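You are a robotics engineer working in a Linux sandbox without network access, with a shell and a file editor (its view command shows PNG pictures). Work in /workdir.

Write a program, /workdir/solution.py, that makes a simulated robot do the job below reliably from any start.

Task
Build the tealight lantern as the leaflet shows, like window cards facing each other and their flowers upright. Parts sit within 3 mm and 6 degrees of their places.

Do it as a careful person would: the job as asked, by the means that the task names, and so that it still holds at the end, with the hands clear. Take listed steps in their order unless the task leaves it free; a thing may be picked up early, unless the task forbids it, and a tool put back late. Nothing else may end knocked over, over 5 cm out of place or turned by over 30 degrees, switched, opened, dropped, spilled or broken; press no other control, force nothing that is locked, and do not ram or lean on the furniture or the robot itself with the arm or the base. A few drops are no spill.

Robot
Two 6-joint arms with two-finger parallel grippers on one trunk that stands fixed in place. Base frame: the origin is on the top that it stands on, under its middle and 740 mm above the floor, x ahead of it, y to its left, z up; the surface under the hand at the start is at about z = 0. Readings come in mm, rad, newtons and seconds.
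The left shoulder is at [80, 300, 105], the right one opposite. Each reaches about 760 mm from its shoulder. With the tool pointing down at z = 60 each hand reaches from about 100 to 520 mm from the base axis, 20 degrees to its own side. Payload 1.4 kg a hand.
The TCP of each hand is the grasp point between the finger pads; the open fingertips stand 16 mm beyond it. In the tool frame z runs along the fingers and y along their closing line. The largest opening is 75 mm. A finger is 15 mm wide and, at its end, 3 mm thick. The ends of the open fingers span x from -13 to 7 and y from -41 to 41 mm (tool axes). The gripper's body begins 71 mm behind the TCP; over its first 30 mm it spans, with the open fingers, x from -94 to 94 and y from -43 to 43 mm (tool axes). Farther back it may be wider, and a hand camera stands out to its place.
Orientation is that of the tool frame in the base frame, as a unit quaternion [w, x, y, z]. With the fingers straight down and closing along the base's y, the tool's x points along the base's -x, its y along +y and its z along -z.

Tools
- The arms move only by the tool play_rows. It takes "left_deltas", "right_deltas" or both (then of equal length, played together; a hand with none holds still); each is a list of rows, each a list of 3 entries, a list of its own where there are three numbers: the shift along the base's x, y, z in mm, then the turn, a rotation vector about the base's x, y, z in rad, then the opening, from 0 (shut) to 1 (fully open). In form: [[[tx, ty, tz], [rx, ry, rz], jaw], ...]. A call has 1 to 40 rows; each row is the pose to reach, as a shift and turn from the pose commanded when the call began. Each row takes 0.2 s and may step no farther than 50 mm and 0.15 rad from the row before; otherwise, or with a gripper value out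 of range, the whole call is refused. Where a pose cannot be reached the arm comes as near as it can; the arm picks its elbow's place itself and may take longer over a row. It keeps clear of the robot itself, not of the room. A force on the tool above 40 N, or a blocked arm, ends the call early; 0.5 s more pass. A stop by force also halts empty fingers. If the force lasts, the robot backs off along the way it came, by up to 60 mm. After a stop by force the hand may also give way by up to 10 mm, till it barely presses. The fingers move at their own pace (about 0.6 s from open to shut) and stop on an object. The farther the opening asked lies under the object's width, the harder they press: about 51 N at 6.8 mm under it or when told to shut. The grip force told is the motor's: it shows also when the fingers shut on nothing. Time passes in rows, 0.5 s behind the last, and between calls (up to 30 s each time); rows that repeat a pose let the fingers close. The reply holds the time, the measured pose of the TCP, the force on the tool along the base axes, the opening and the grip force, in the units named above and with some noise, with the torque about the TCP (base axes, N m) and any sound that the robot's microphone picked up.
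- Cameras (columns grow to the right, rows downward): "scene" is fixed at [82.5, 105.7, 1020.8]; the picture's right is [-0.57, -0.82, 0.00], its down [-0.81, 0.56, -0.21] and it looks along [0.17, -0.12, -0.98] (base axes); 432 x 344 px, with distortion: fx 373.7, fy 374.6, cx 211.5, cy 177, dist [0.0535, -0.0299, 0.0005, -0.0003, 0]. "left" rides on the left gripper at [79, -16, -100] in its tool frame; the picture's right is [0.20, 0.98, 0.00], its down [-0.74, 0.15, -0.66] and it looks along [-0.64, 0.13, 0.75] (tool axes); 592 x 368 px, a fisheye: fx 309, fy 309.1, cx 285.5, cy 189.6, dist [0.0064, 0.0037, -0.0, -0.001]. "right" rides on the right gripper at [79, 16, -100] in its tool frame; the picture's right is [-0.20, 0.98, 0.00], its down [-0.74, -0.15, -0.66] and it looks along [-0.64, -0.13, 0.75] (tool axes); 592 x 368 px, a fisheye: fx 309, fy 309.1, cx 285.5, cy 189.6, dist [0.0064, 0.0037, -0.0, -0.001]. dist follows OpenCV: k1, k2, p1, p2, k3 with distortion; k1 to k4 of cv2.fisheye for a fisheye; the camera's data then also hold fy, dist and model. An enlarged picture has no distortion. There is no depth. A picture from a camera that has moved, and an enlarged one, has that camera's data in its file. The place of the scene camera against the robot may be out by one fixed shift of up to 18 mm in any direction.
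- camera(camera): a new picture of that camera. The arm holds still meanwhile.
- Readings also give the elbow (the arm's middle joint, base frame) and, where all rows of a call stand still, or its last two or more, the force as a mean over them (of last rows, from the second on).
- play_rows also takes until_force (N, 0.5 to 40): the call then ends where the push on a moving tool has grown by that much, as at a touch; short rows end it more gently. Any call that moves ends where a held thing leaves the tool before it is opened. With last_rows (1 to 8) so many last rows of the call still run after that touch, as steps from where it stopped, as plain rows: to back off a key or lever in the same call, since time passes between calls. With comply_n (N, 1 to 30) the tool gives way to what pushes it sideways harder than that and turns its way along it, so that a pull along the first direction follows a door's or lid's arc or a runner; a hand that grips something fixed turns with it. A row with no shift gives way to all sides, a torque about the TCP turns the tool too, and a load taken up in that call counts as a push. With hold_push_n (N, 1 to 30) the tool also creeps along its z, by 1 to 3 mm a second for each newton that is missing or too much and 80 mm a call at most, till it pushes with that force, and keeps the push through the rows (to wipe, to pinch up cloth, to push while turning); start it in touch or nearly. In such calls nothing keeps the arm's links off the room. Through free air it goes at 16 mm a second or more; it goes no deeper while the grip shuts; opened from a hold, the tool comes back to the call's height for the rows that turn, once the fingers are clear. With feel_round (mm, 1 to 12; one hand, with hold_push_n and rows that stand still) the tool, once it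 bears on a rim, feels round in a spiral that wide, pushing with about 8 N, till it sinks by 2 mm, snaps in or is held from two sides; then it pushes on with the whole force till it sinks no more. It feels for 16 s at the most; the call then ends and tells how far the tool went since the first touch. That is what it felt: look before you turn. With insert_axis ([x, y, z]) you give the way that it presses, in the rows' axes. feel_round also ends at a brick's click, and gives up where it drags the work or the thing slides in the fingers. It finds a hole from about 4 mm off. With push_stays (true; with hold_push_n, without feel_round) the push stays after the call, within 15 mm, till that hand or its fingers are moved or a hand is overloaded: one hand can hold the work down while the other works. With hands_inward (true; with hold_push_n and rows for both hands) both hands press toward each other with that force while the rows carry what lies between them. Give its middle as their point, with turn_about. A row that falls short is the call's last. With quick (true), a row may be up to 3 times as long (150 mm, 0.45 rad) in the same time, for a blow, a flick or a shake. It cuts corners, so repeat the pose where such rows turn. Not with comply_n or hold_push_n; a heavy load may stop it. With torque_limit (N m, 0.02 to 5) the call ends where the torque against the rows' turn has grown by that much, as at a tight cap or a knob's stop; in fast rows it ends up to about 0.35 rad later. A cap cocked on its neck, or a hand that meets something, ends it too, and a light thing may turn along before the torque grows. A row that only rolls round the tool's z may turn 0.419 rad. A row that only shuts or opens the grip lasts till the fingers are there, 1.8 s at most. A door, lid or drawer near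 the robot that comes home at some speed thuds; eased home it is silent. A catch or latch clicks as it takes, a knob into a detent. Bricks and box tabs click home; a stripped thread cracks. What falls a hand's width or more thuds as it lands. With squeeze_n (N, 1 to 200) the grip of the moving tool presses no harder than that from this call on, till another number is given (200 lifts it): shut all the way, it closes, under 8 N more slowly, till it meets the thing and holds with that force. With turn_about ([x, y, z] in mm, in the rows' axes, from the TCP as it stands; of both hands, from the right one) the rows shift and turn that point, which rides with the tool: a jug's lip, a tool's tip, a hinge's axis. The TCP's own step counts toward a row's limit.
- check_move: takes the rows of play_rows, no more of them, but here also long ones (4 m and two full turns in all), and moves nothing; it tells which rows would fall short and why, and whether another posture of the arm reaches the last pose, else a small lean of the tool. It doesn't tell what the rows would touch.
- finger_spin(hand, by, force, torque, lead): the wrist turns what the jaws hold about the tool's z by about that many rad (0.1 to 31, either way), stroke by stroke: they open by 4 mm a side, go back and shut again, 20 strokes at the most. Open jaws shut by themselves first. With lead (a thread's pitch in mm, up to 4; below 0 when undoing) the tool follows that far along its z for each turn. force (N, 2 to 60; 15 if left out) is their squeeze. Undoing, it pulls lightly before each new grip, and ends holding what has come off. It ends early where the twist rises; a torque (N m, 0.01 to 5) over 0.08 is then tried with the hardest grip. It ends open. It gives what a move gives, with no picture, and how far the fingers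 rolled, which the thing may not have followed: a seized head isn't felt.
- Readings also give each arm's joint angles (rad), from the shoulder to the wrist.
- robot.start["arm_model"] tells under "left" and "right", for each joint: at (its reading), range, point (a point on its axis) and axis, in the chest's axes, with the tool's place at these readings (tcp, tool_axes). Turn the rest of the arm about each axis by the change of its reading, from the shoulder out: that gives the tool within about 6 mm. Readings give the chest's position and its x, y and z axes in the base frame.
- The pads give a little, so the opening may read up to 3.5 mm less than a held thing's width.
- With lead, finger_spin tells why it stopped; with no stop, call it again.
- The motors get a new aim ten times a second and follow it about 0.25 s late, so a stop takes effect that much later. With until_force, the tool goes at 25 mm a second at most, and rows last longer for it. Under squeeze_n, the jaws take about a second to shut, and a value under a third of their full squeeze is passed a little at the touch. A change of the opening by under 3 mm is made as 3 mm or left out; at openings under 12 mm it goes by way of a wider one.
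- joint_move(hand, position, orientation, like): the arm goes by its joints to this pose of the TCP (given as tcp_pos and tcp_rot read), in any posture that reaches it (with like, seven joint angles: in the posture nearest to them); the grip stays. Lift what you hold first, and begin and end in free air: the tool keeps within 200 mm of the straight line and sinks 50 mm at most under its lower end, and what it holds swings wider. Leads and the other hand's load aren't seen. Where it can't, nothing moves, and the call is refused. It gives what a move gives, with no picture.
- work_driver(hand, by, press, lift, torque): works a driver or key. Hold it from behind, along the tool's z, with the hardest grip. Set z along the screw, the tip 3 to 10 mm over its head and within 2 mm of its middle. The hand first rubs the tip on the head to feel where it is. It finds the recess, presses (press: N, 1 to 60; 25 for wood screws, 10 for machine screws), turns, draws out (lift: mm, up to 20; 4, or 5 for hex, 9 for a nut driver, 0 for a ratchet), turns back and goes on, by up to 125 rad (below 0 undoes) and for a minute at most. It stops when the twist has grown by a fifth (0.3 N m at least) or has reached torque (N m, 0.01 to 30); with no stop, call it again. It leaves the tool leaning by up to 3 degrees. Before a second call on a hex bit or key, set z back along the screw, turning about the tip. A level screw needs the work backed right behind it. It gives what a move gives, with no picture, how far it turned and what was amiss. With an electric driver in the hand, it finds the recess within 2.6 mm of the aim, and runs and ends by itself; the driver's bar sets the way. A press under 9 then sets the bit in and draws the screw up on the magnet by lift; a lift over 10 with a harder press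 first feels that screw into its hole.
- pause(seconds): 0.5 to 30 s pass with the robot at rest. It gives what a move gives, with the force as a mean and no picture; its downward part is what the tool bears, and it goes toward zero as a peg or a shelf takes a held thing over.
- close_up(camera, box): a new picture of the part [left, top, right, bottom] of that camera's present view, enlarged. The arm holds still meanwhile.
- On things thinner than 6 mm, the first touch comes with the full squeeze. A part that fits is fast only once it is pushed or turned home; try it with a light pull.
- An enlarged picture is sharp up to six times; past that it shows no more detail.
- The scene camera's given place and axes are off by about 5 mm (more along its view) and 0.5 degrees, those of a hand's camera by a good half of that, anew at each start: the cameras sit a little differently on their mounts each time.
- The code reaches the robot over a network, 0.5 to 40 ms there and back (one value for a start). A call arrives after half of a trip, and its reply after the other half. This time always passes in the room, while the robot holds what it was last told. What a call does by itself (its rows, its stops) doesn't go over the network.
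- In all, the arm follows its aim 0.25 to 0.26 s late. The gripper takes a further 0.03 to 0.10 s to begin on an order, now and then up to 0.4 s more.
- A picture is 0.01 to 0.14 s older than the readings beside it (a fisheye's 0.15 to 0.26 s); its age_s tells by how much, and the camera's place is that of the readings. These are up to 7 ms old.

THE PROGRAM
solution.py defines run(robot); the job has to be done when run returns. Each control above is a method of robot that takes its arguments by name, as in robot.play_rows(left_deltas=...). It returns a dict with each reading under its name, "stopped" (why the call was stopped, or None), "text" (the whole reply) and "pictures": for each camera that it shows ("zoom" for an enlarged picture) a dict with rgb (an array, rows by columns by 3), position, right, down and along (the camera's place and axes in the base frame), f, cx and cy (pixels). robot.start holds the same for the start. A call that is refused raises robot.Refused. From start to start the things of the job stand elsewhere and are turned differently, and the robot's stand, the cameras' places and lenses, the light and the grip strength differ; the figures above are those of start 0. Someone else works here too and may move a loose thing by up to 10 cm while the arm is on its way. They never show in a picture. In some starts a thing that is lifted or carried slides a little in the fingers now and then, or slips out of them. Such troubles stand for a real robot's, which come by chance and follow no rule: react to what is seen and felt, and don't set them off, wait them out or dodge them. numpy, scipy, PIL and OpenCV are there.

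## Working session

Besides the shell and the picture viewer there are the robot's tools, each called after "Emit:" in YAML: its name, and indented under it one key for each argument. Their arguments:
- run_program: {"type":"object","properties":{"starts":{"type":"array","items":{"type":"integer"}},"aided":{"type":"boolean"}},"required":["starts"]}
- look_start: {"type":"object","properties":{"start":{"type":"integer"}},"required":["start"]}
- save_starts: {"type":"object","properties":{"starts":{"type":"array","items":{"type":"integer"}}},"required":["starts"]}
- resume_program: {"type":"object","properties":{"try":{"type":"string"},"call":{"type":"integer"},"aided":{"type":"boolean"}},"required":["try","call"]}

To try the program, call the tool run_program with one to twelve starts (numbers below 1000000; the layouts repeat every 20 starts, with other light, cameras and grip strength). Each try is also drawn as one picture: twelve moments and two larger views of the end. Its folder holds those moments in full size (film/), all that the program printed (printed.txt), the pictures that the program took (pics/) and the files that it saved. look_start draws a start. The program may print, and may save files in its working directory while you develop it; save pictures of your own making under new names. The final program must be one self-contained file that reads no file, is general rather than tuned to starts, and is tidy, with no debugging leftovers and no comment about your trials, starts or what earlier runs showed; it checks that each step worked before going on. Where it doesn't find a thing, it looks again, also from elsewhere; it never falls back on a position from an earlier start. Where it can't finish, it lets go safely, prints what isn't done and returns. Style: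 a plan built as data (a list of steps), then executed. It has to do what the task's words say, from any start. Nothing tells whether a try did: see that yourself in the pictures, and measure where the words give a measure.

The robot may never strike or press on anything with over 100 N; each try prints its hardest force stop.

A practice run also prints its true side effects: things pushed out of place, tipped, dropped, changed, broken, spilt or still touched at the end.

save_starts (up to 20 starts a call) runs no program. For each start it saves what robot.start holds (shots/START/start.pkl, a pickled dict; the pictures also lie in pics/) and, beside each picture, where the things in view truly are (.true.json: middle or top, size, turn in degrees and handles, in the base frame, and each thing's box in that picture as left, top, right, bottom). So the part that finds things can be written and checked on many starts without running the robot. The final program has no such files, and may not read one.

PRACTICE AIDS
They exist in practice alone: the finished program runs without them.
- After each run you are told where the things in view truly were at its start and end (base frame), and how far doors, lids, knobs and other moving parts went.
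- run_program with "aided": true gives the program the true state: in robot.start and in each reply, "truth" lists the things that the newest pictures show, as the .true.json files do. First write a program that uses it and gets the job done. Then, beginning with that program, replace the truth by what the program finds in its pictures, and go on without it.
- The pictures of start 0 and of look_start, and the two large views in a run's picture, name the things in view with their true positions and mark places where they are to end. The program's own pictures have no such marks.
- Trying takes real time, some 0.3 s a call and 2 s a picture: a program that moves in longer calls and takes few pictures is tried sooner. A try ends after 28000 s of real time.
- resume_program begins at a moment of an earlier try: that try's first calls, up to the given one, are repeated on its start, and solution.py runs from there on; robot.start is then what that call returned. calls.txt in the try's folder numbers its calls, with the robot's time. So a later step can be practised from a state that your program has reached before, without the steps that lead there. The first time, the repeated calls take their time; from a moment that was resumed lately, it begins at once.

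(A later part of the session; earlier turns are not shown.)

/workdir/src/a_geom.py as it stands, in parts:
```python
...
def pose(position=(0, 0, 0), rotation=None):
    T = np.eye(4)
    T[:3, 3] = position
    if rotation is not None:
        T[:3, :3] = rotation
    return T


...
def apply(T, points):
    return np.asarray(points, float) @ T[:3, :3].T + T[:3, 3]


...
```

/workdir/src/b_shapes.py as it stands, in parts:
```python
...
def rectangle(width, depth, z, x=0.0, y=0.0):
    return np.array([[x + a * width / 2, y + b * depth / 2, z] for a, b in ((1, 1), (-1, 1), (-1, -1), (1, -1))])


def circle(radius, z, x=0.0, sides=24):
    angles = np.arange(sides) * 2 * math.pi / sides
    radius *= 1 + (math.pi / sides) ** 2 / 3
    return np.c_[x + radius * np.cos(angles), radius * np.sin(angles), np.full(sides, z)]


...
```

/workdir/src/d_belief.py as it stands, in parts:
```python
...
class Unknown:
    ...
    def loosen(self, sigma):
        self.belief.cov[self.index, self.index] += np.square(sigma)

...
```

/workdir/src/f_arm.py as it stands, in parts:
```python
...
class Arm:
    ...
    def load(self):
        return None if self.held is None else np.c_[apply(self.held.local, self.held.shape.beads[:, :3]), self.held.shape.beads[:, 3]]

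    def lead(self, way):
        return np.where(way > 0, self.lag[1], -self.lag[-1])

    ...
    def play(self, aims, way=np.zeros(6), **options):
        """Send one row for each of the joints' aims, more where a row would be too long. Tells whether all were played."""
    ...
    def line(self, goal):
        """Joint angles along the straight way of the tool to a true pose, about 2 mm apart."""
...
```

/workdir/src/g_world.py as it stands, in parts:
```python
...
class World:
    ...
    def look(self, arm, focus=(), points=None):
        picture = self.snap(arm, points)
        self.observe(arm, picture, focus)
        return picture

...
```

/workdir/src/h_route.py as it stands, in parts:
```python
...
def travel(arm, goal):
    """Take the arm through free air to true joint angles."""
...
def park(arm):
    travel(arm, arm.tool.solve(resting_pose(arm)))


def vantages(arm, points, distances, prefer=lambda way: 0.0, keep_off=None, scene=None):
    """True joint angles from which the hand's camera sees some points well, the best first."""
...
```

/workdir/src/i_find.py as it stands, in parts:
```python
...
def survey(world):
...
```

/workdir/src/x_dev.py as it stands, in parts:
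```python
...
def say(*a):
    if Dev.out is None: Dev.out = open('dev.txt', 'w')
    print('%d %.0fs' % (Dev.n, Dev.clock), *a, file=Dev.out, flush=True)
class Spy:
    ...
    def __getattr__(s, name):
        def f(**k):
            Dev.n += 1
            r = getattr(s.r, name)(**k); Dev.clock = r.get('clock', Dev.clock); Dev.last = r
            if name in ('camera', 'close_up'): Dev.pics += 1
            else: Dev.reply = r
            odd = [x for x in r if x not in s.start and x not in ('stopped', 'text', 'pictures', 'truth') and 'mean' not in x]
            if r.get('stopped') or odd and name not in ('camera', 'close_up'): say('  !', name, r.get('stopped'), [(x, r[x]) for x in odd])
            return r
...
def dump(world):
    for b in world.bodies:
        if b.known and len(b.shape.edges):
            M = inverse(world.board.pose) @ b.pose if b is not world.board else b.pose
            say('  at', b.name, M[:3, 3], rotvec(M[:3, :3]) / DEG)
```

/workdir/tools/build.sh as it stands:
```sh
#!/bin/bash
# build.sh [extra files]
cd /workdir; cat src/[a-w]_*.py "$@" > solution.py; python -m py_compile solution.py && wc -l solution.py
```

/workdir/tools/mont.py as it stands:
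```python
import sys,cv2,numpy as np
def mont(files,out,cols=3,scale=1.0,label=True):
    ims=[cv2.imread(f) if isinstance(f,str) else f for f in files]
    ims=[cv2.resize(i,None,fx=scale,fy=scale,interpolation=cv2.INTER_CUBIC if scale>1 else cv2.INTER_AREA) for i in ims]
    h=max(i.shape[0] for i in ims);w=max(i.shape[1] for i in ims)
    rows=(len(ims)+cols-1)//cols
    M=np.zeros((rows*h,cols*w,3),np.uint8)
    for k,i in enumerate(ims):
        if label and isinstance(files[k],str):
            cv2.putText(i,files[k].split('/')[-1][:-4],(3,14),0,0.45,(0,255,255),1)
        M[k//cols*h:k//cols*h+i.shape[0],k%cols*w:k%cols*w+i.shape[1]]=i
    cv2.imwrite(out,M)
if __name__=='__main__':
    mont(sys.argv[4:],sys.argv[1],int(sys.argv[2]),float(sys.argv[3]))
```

```bash
cd /workdir && for s in 10 13 6; do grep -v "at post" runs/008_start$s/dev.txt; done; python tools/mont.py pics/m.png 3 1 $(for k in 1 2 3 4; do for s in 10 13 6; do ls runs/008_start$s/o*.jpg | sed -n ${k}p; done; done)
```

```text
3 5s   ! play_rows None [("left joints allow a turn about the tool's z of", [0.873, -1.396])]
4 5s   look l bas:91 boa:89 pos:81 pos:90 pos:82 pos:73 tul:37
5 10s   ! play_rows None [("right joints allow a turn about the tool's z of", [1.571, -0.873])]
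6 10s   look r bas:100 boa:88 hol:79 roo:79 pos:83 pos:79 tul:98 tul:2
7 17s   ! play_rows None [("left joints allow a turn about the tool's z of", [2.443, -2.443])]
8 17s   look l boa:90 hol:63 fra:79 pos:83 pos:92 tul:8 tul:96
9 22s   ! play_rows None [("right joints allow a turn about the tool's z of", [1.92, -2.618])]
10 22s   look r bas:88 boa:91 hol:72 tea:87 fra:73 roo:93 pos:64 pos:73 pos:92 pos:90 tul:98 tul:3
10 22s   at base [-35.15  -0.07   7.99] [ 0.  0. -0.]
10 22s   at board [342.65 113.31  -0.  ] [0.   0.   1.56]
10 22s   at holder [114.47 106.87   7.9 ] [-0.08  0.12  0.  ]
10 22s   at tealight [132.27   0.17   8.04] [ 0.   -0.02  0.  ]
10 22s   at frame [164.26 290.36   7.31] [0.5  7.25 8.33]
10 22s   at roof [  84.17 -330.91    8.04] [ 0.02 -0.21  1.82]
10 22s   at daisy card [-35. 255.  10.] [0. 0. 0.]
10 22s   at tulip card [-100.1   254.77   10.01] [0.04 0.75 0.22]
10 22s   at tulip card [ -99.86 -255.27   10.  ] [0.06 0.6  0.3 ]
10 22s   at daisy card [ -35. -255.   10.] [0. 0. 0.]
10 22s cpu 8.485945437 pics 4
3 6s   ! play_rows None [("left joints allow a turn about the tool's z of", [0.873, -1.396])]
4 6s   look l bas:97 boa:94 pos:78 pos:84 tul:2 tul:93
5 12s   ! play_rows None [("right joints allow a turn about the tool's z of", [1.396, -0.873])]
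6 12s   look r bas:95 boa:86 hol:86 tea:96 fra:65 pos:75 pos:70 pos:93 pos:88 tul:93 tul:90 tul:43
7 18s   ! play_rows None [("left joints allow a turn about the tool's z of", [2.618, -1.92])]
8 18s   look l bas:93 boa:96 hol:89 tea:96 fra:86 roo:84 pos:92 pos:88 pos:79 tul:13 tul:100
9 26s   ! play_rows None [("right joints allow a turn about the tool's z of", [1.222, -2.618])]
10 26s   look r boa:76 tea:97 roo:88 pos:87 pos:90 tul:93 tul:44
10 26s   at base [-35.12  -0.11   7.99] [-0.    0.   -0.05]
10 26s   at board [349.27 -94.36   0.  ] [-0.    0.    0.15]
10 26s   at holder [71.84 41.04  8.36] [0.05 0.04 0.  ]
10 26s   at tealight [  74.4  -105.41    8.15] [-0.04  0.04  0.  ]
10 26s   at frame [ 96.72 283.09   7.99] [ -0.04  -0.   -17.32]
10 26s   at roof [ 137.98 -303.88    8.01] [-0.07 -0.03 33.83]
10 26s   at daisy card [-35. 255.  10.] [0. 0. 0.]
10 26s   at tulip card [-99.75 255.18  10.01] [-0.05  0.51 -0.16]
10 26s   at tulip card [-100.31 -254.91   10.02] [-0.04  0.79 -0.05]
10 26s   at daisy card [ -35. -255.   10.] [0. 0. 0.]
10 26s cpu 9.156107501 pics 4
3 6s   ! play_rows None [("left joints allow a turn about the tool's z of", [0.873, -1.396])]
4 6s   look l bas:91 boa:89 pos:88 pos:90 pos:77 tul:47 tul:99
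5 12s   ! play_rows None [("right joints allow a turn about the tool's z of", [1.396, -0.873])]
6 12s   look r bas:95 boa:88 roo:90 pos:67 pos:80 pos:77 tul:99 tul:3
7 20s   ! play_rows None [("left joints allow a turn about the tool's z of", [3.142, -1.745])]
8 20s   look l boa:93 hol:73 fra:83 pos:87 pos:91 tul:22 tul:96
9 25s   ! play_rows None [("right joints allow a turn about the tool's z of", [1.571, -2.793])]
10 25s   look r bas:98 boa:95 hol:68 tea:99 roo:95 pos:97 pos:88 tul:96 tul:2
10 25s   at base [-35.    -0.01   7.99] [0.   0.   0.02]
10 25s   at board [344.53  54.77  -0.  ] [ 0.  -0.  -0.7]
10 25s   at holder [129.6   86.83   7.9 ] [-0.07  0.15  0.  ]
10 25s   at tealight [-6.7  94.89  8.  ] [-0.   -0.    0.01]
10 25s   at frame [ 74.16 318.31   7.97] [  0.05   0.02 -15.95]
10 25s   at roof [  91.98 -331.04    8.09] [-0.   -0.13  3.02]
10 25s   at daisy card [-34.95 254.99  10.  ] [ 0.01  0.8  -0.2 ]
10 25s   at tulip card [-100.18  254.93    9.99] [-0.01  0.91  0.02]
10 25s   at tulip card [ -99.89 -255.27   10.  ] [0.04 0.69 0.09]
10 25s   at daisy card [ -35. -255.   10.] [0. 0. 0.]
10 25s cpu 8.767171547 pics 4
```

View /workdir/pics/m.png

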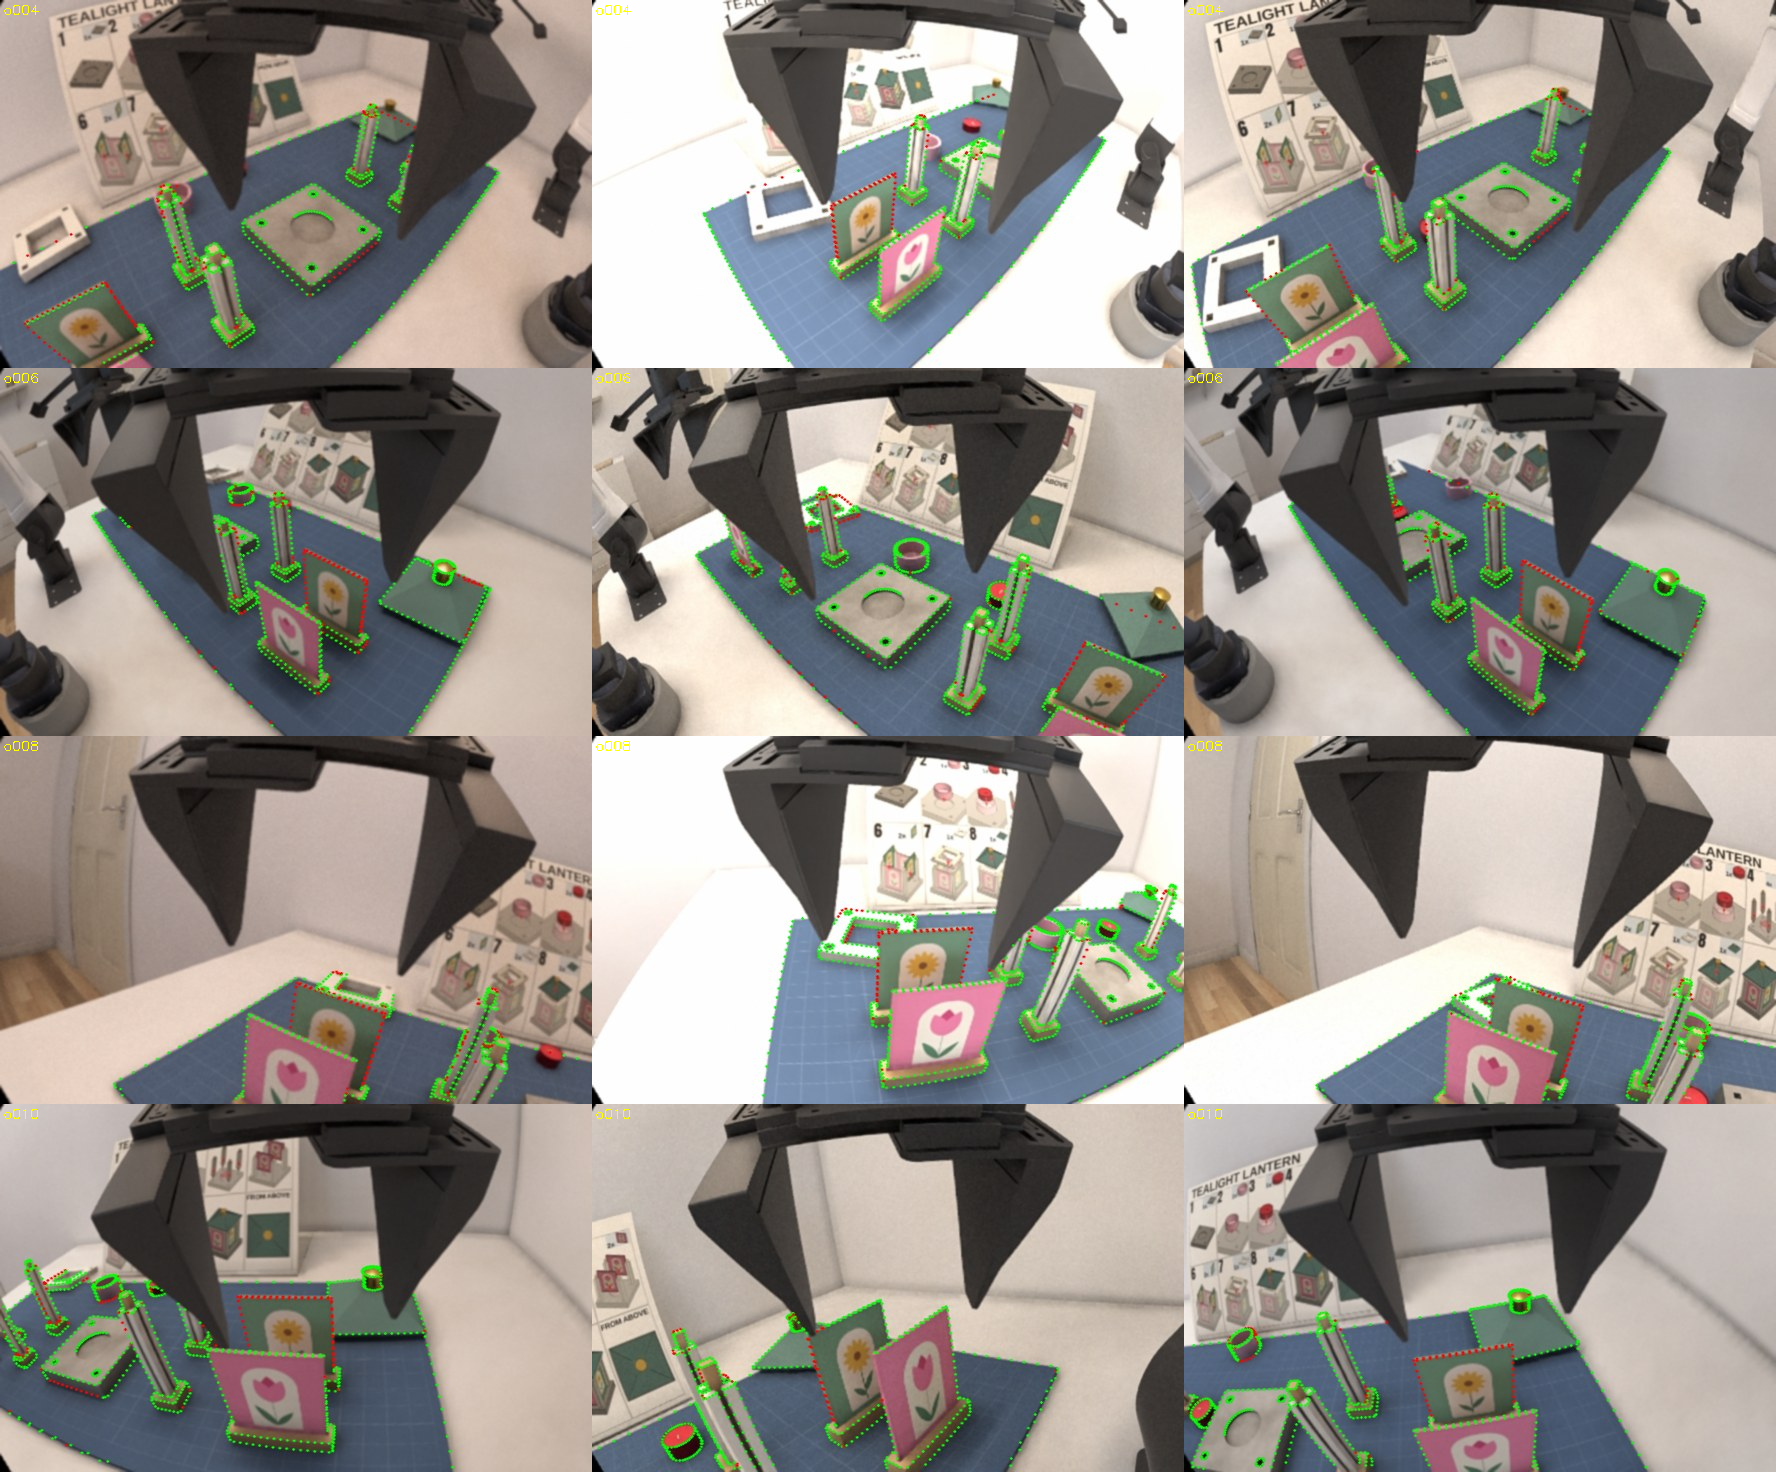

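```bash
cd /workdir && sed -i "s/and 'mean' not in x\]/and 'mean' not in x and 'allow' not in x]/" src/x_dev.py && cat > src/x_exp5.py <<'E'
def run(robot):
    world=World(Spy(robot)); data=[]
    try:
        survey(world)
        arm=world.arms[0]; park(world.arms[1])
        pts=apply(world.base.pose,world.base.shape.corners[4:8])
        travel(arm,vantages(arm,pts,(230,),lambda w:-w[2]+.5*w[0])[0]); world.look(arm); say(arm.lag,arm.tool.joints)
        rng=np.random.default_rng(int(world.base.pose[1,3])%7)
        for rep in range(12):
            n=(1,2,3)[rep//4]; way=np.ones(6)*(1 if rep%2 else -1)*np.array([1,1,-1,1,1,1])
            for k in range(6):
                ex=rng.uniform(0,1,6)*(1.6,.8,.6)[n-1]*np.abs(arm.lead(way))+(.3,.1,0)[n-1]*np.abs(arm.lead(way))
                r0,j0=arm.tool.read,arm.tool.joints; mid=r0+(arm.lag[1]-arm.lag[-1])/2
                arm.play([r0+arm.lead(way)+way*ex]*n+[mid]*2,way); arm.tool.slop.loosen(.003)
                world.look(arm,points=np.vstack([pts,apply(world.base.pose,rectangle(200,200,0))]))
                data.append((n,k,way,ex,np.abs(arm.lead(way)),arm.tool.read-r0,arm.tool.joints-j0))
    except Exception: say(traceback.format_exc())
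    pickle.dump(data,open('d.pkl','wb'))
E
tools/build.sh src/x_dev.py src/x_exp5.py
```

```text
1206 solution.py
```

Emit:
run_program:
  starts: [0,4]
  aided: true

```text
start 0: the program ran to its end; ended at 147 s after 157 calls; force stops 0; side effects: none; picture: runs/009_start0/film.png
truly, at the start (base frame, mm): lantern base middle [260.0, -57.0, 18.0], turned -91.0 degrees; frosted holder middle [384.0, -153.0, 21.0], turned 116.0 degrees; cherry tealight middle [409.0, -75.0, 17.0], turned 95.0 degrees; grooved post middle [221.0, 83.0, 70.0], turned -91.0 degrees; grooved post middle [301.0, 82.0, 70.0], turned -91.0 degrees; grooved post middle [218.0, -197.0, 70.0], turned -91.0 degrees; grooved post middle [298.0, -198.0, 70.0], turned -91.0 degrees; tulip window card middle [198.0, 199.0, 57.0], turned -91.0 degrees; tulip window card middle [192.0, -311.0, 57.0], turned -91.0 degrees; daisy window card middle [263.0, 198.0, 57.0], turned -91.0 degrees; daisy window card middle [257.0, -312.0, 57.0], turned -91.0 degrees; square frame middle [393.0, 189.0, 15.0], turned 68.0 degrees; lantern roof middle [384.0, -315.0, 39.0], turned -75.0 degrees; blue project board middle [295.0, -57.0, 11.0], turned -91.0 degrees; leaflet middle [584.0, -50.0, 133.0], turned -90.0 degrees
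truly, at the end (base frame, mm): lantern base middle [260.0, -57.0, 18.0], turned -91.0 degrees; frosted holder middle [384.0, -153.0, 21.0], turned 116.0 degrees; cherry tealight middle [409.0, -75.0, 17.0], turned 95.0 degrees; grooved post middle [221.0, 83.0, 70.0], turned -91.0 degrees; grooved post middle [301.0, 82.0, 70.0], turned -91.0 degrees; grooved post middle [218.0, -197.0, 70.0], turned -91.0 degrees; grooved post middle [298.0, -198.0, 70.0], turned -91.0 degrees; tulip window card middle [198.0, 199.0, 57.0], turned -91.0 degrees; tulip window card middle [192.0, -311.0, 57.0], turned -91.0 degrees; daisy window card middle [263.0, 198.0, 57.0], turned -91.0 degrees; daisy window card middle [257.0, -312.0, 57.0], turned -91.0 degrees; square frame middle [393.0, 189.0, 15.0], turned 68.0 degrees; lantern roof middle [384.0, -315.0, 39.0], turned -75.0 degrees; blue project board middle [295.0, -57.0, 11.0], turned -91.0 degrees; leaflet middle [584.0, -50.0, 133.0], turned -90.0 degrees

start 4: the program ran to its end; ended at 144 s after 157 calls; force stops 0; side effects: none; picture: runs/009_start4/film.png
truly, at the start (base frame, mm): lantern base middle [261.0, 39.0, 18.0], turned -90.0 degrees; frosted holder middle [404.0, 121.0, 21.0], turned 66.0 degrees; cherry tealight middle [380.0, 3.0, 17.0], turned 150.0 degrees; grooved post middle [222.0, 179.0, 70.0], turned -90.0 degrees; grooved post middle [302.0, 178.0, 70.0], turned -90.0 degrees; grooved post middle [220.0, -101.0, 70.0], turned -90.0 degrees; grooved post middle [300.0, -102.0, 70.0], turned -90.0 degrees; tulip window card middle [198.0, 294.0, 57.0], turned -90.0 degrees; tulip window card middle [196.0, -216.0, 57.0], turned -90.0 degrees; daisy window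 card middle [263.0, 294.0, 57.0], turned -90.0 degrees; daisy window card middle [261.0, -216.0, 57.0], turned -90.0 degrees; square frame middle [380.0, 281.0, 15.0], turned 47.0 degrees; lantern roof middle [370.0, -253.0, 39.0], turned 40.0 degrees; leaflet middle [579.0, 130.0, 133.0], turned -90.0 degrees; blue project board middle [296.0, 38.0, 11.0], turned -90.0 degrees
truly, at the end (base frame, mm): lantern base middle [261.0, 39.0, 18.0], turned -90.0 degrees; frosted holder middle [404.0, 121.0, 21.0], turned 66.0 degrees; cherry tealight middle [380.0, 3.0, 17.0], turned 150.0 degrees; grooved post middle [222.0, 179.0, 70.0], turned -90.0 degrees; grooved post middle [302.0, 178.0, 70.0], turned -90.0 degrees; grooved post middle [220.0, -101.0, 70.0], turned -90.0 degrees; grooved post middle [300.0, -102.0, 70.0], turned -90.0 degrees; tulip window card middle [198.0, 294.0, 57.0], turned -90.0 degrees; tulip window card middle [196.0, -216.0, 57.0], turned -90.0 degrees; daisy window card middle [263.0, 294.0, 57.0], turned -90.0 degrees; daisy window card middle [261.0, -216.0, 57.0], turned -90.0 degrees; square frame middle [380.0, 281.0, 15.0], turned 47.0 degrees; lantern roof middle [370.0, -253.0, 39.0], turned 40.0 degrees; blue project board middle [296.0, 38.0, 11.0], turned -90.0 degrees; leaflet middle [579.0, 130.0, 133.0], turned -90.0 degrees
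```

```bash
cd /workdir; python -c "import matplotlib" ; grep -v look runs/009_start*/dev.txt; cat > tools/pul.py <<'E'
import pickle,numpy as np,cv2,sys
im=np.full((3*330,6*300,3),255,np.uint8)
for ri,r in enumerate(sys.argv[1:]):
  for n,k,way,ex,lead,dr,dj in pickle.load(open(r+'/d.pkl','rb')):
    for j in range(6):
        x0,y0=j*300+20,n*330-40; sx=(7,14,20)[n-1]*(2 if j==0 else 1)
        for g in range(0,15,2): cv2.line(im,(x0,y0-20*g),(x0+5+265*(g==0),y0-20*g),(0,0,0))
        for g in range(0,int(270/sx),5): cv2.putText(im,str(g),(x0+g*sx,y0+25),0,.4,(0,0,0))
        c=[[(255,0,0),(0,0,255)],[(200,160,0),(0,150,255)]][ri][int(way[j]>0)]
        cv2.circle(im,(int(x0+ex[j]*1e3*sx),int(y0-dj[j]*way[j]*2e4)),3,c,-1 if k else 1)
cv2.imwrite('pics/m.png',im)
E
python tools/pul.py runs/009_start0 runs/009_start4
```

```text
runs/009_start0/dev.txt:13 34s {1: array([0.  , 0.02, 0.01, 0.01, 0.01, 0.01]), -1: array([0.01, 0.02, 0.02, 0.01, 0.01, 0.01])} [1.08 0.4  1.36 1.32 1.61 0.73]
runs/009_start4/dev.txt:13 31s {1: array([0.  , 0.02, 0.01, 0.02, 0.01, 0.01]), -1: array([0.01, 0.02, 0.02, 0.01, 0.01, 0.01])} [0.88 0.12 1.73 1.22 1.61 0.53]Traceback (most recent call last):
  File "<string>", line 1, in <module>
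    import matplotlib
ModuleNotFoundError: No module named 'matplotlib'
```

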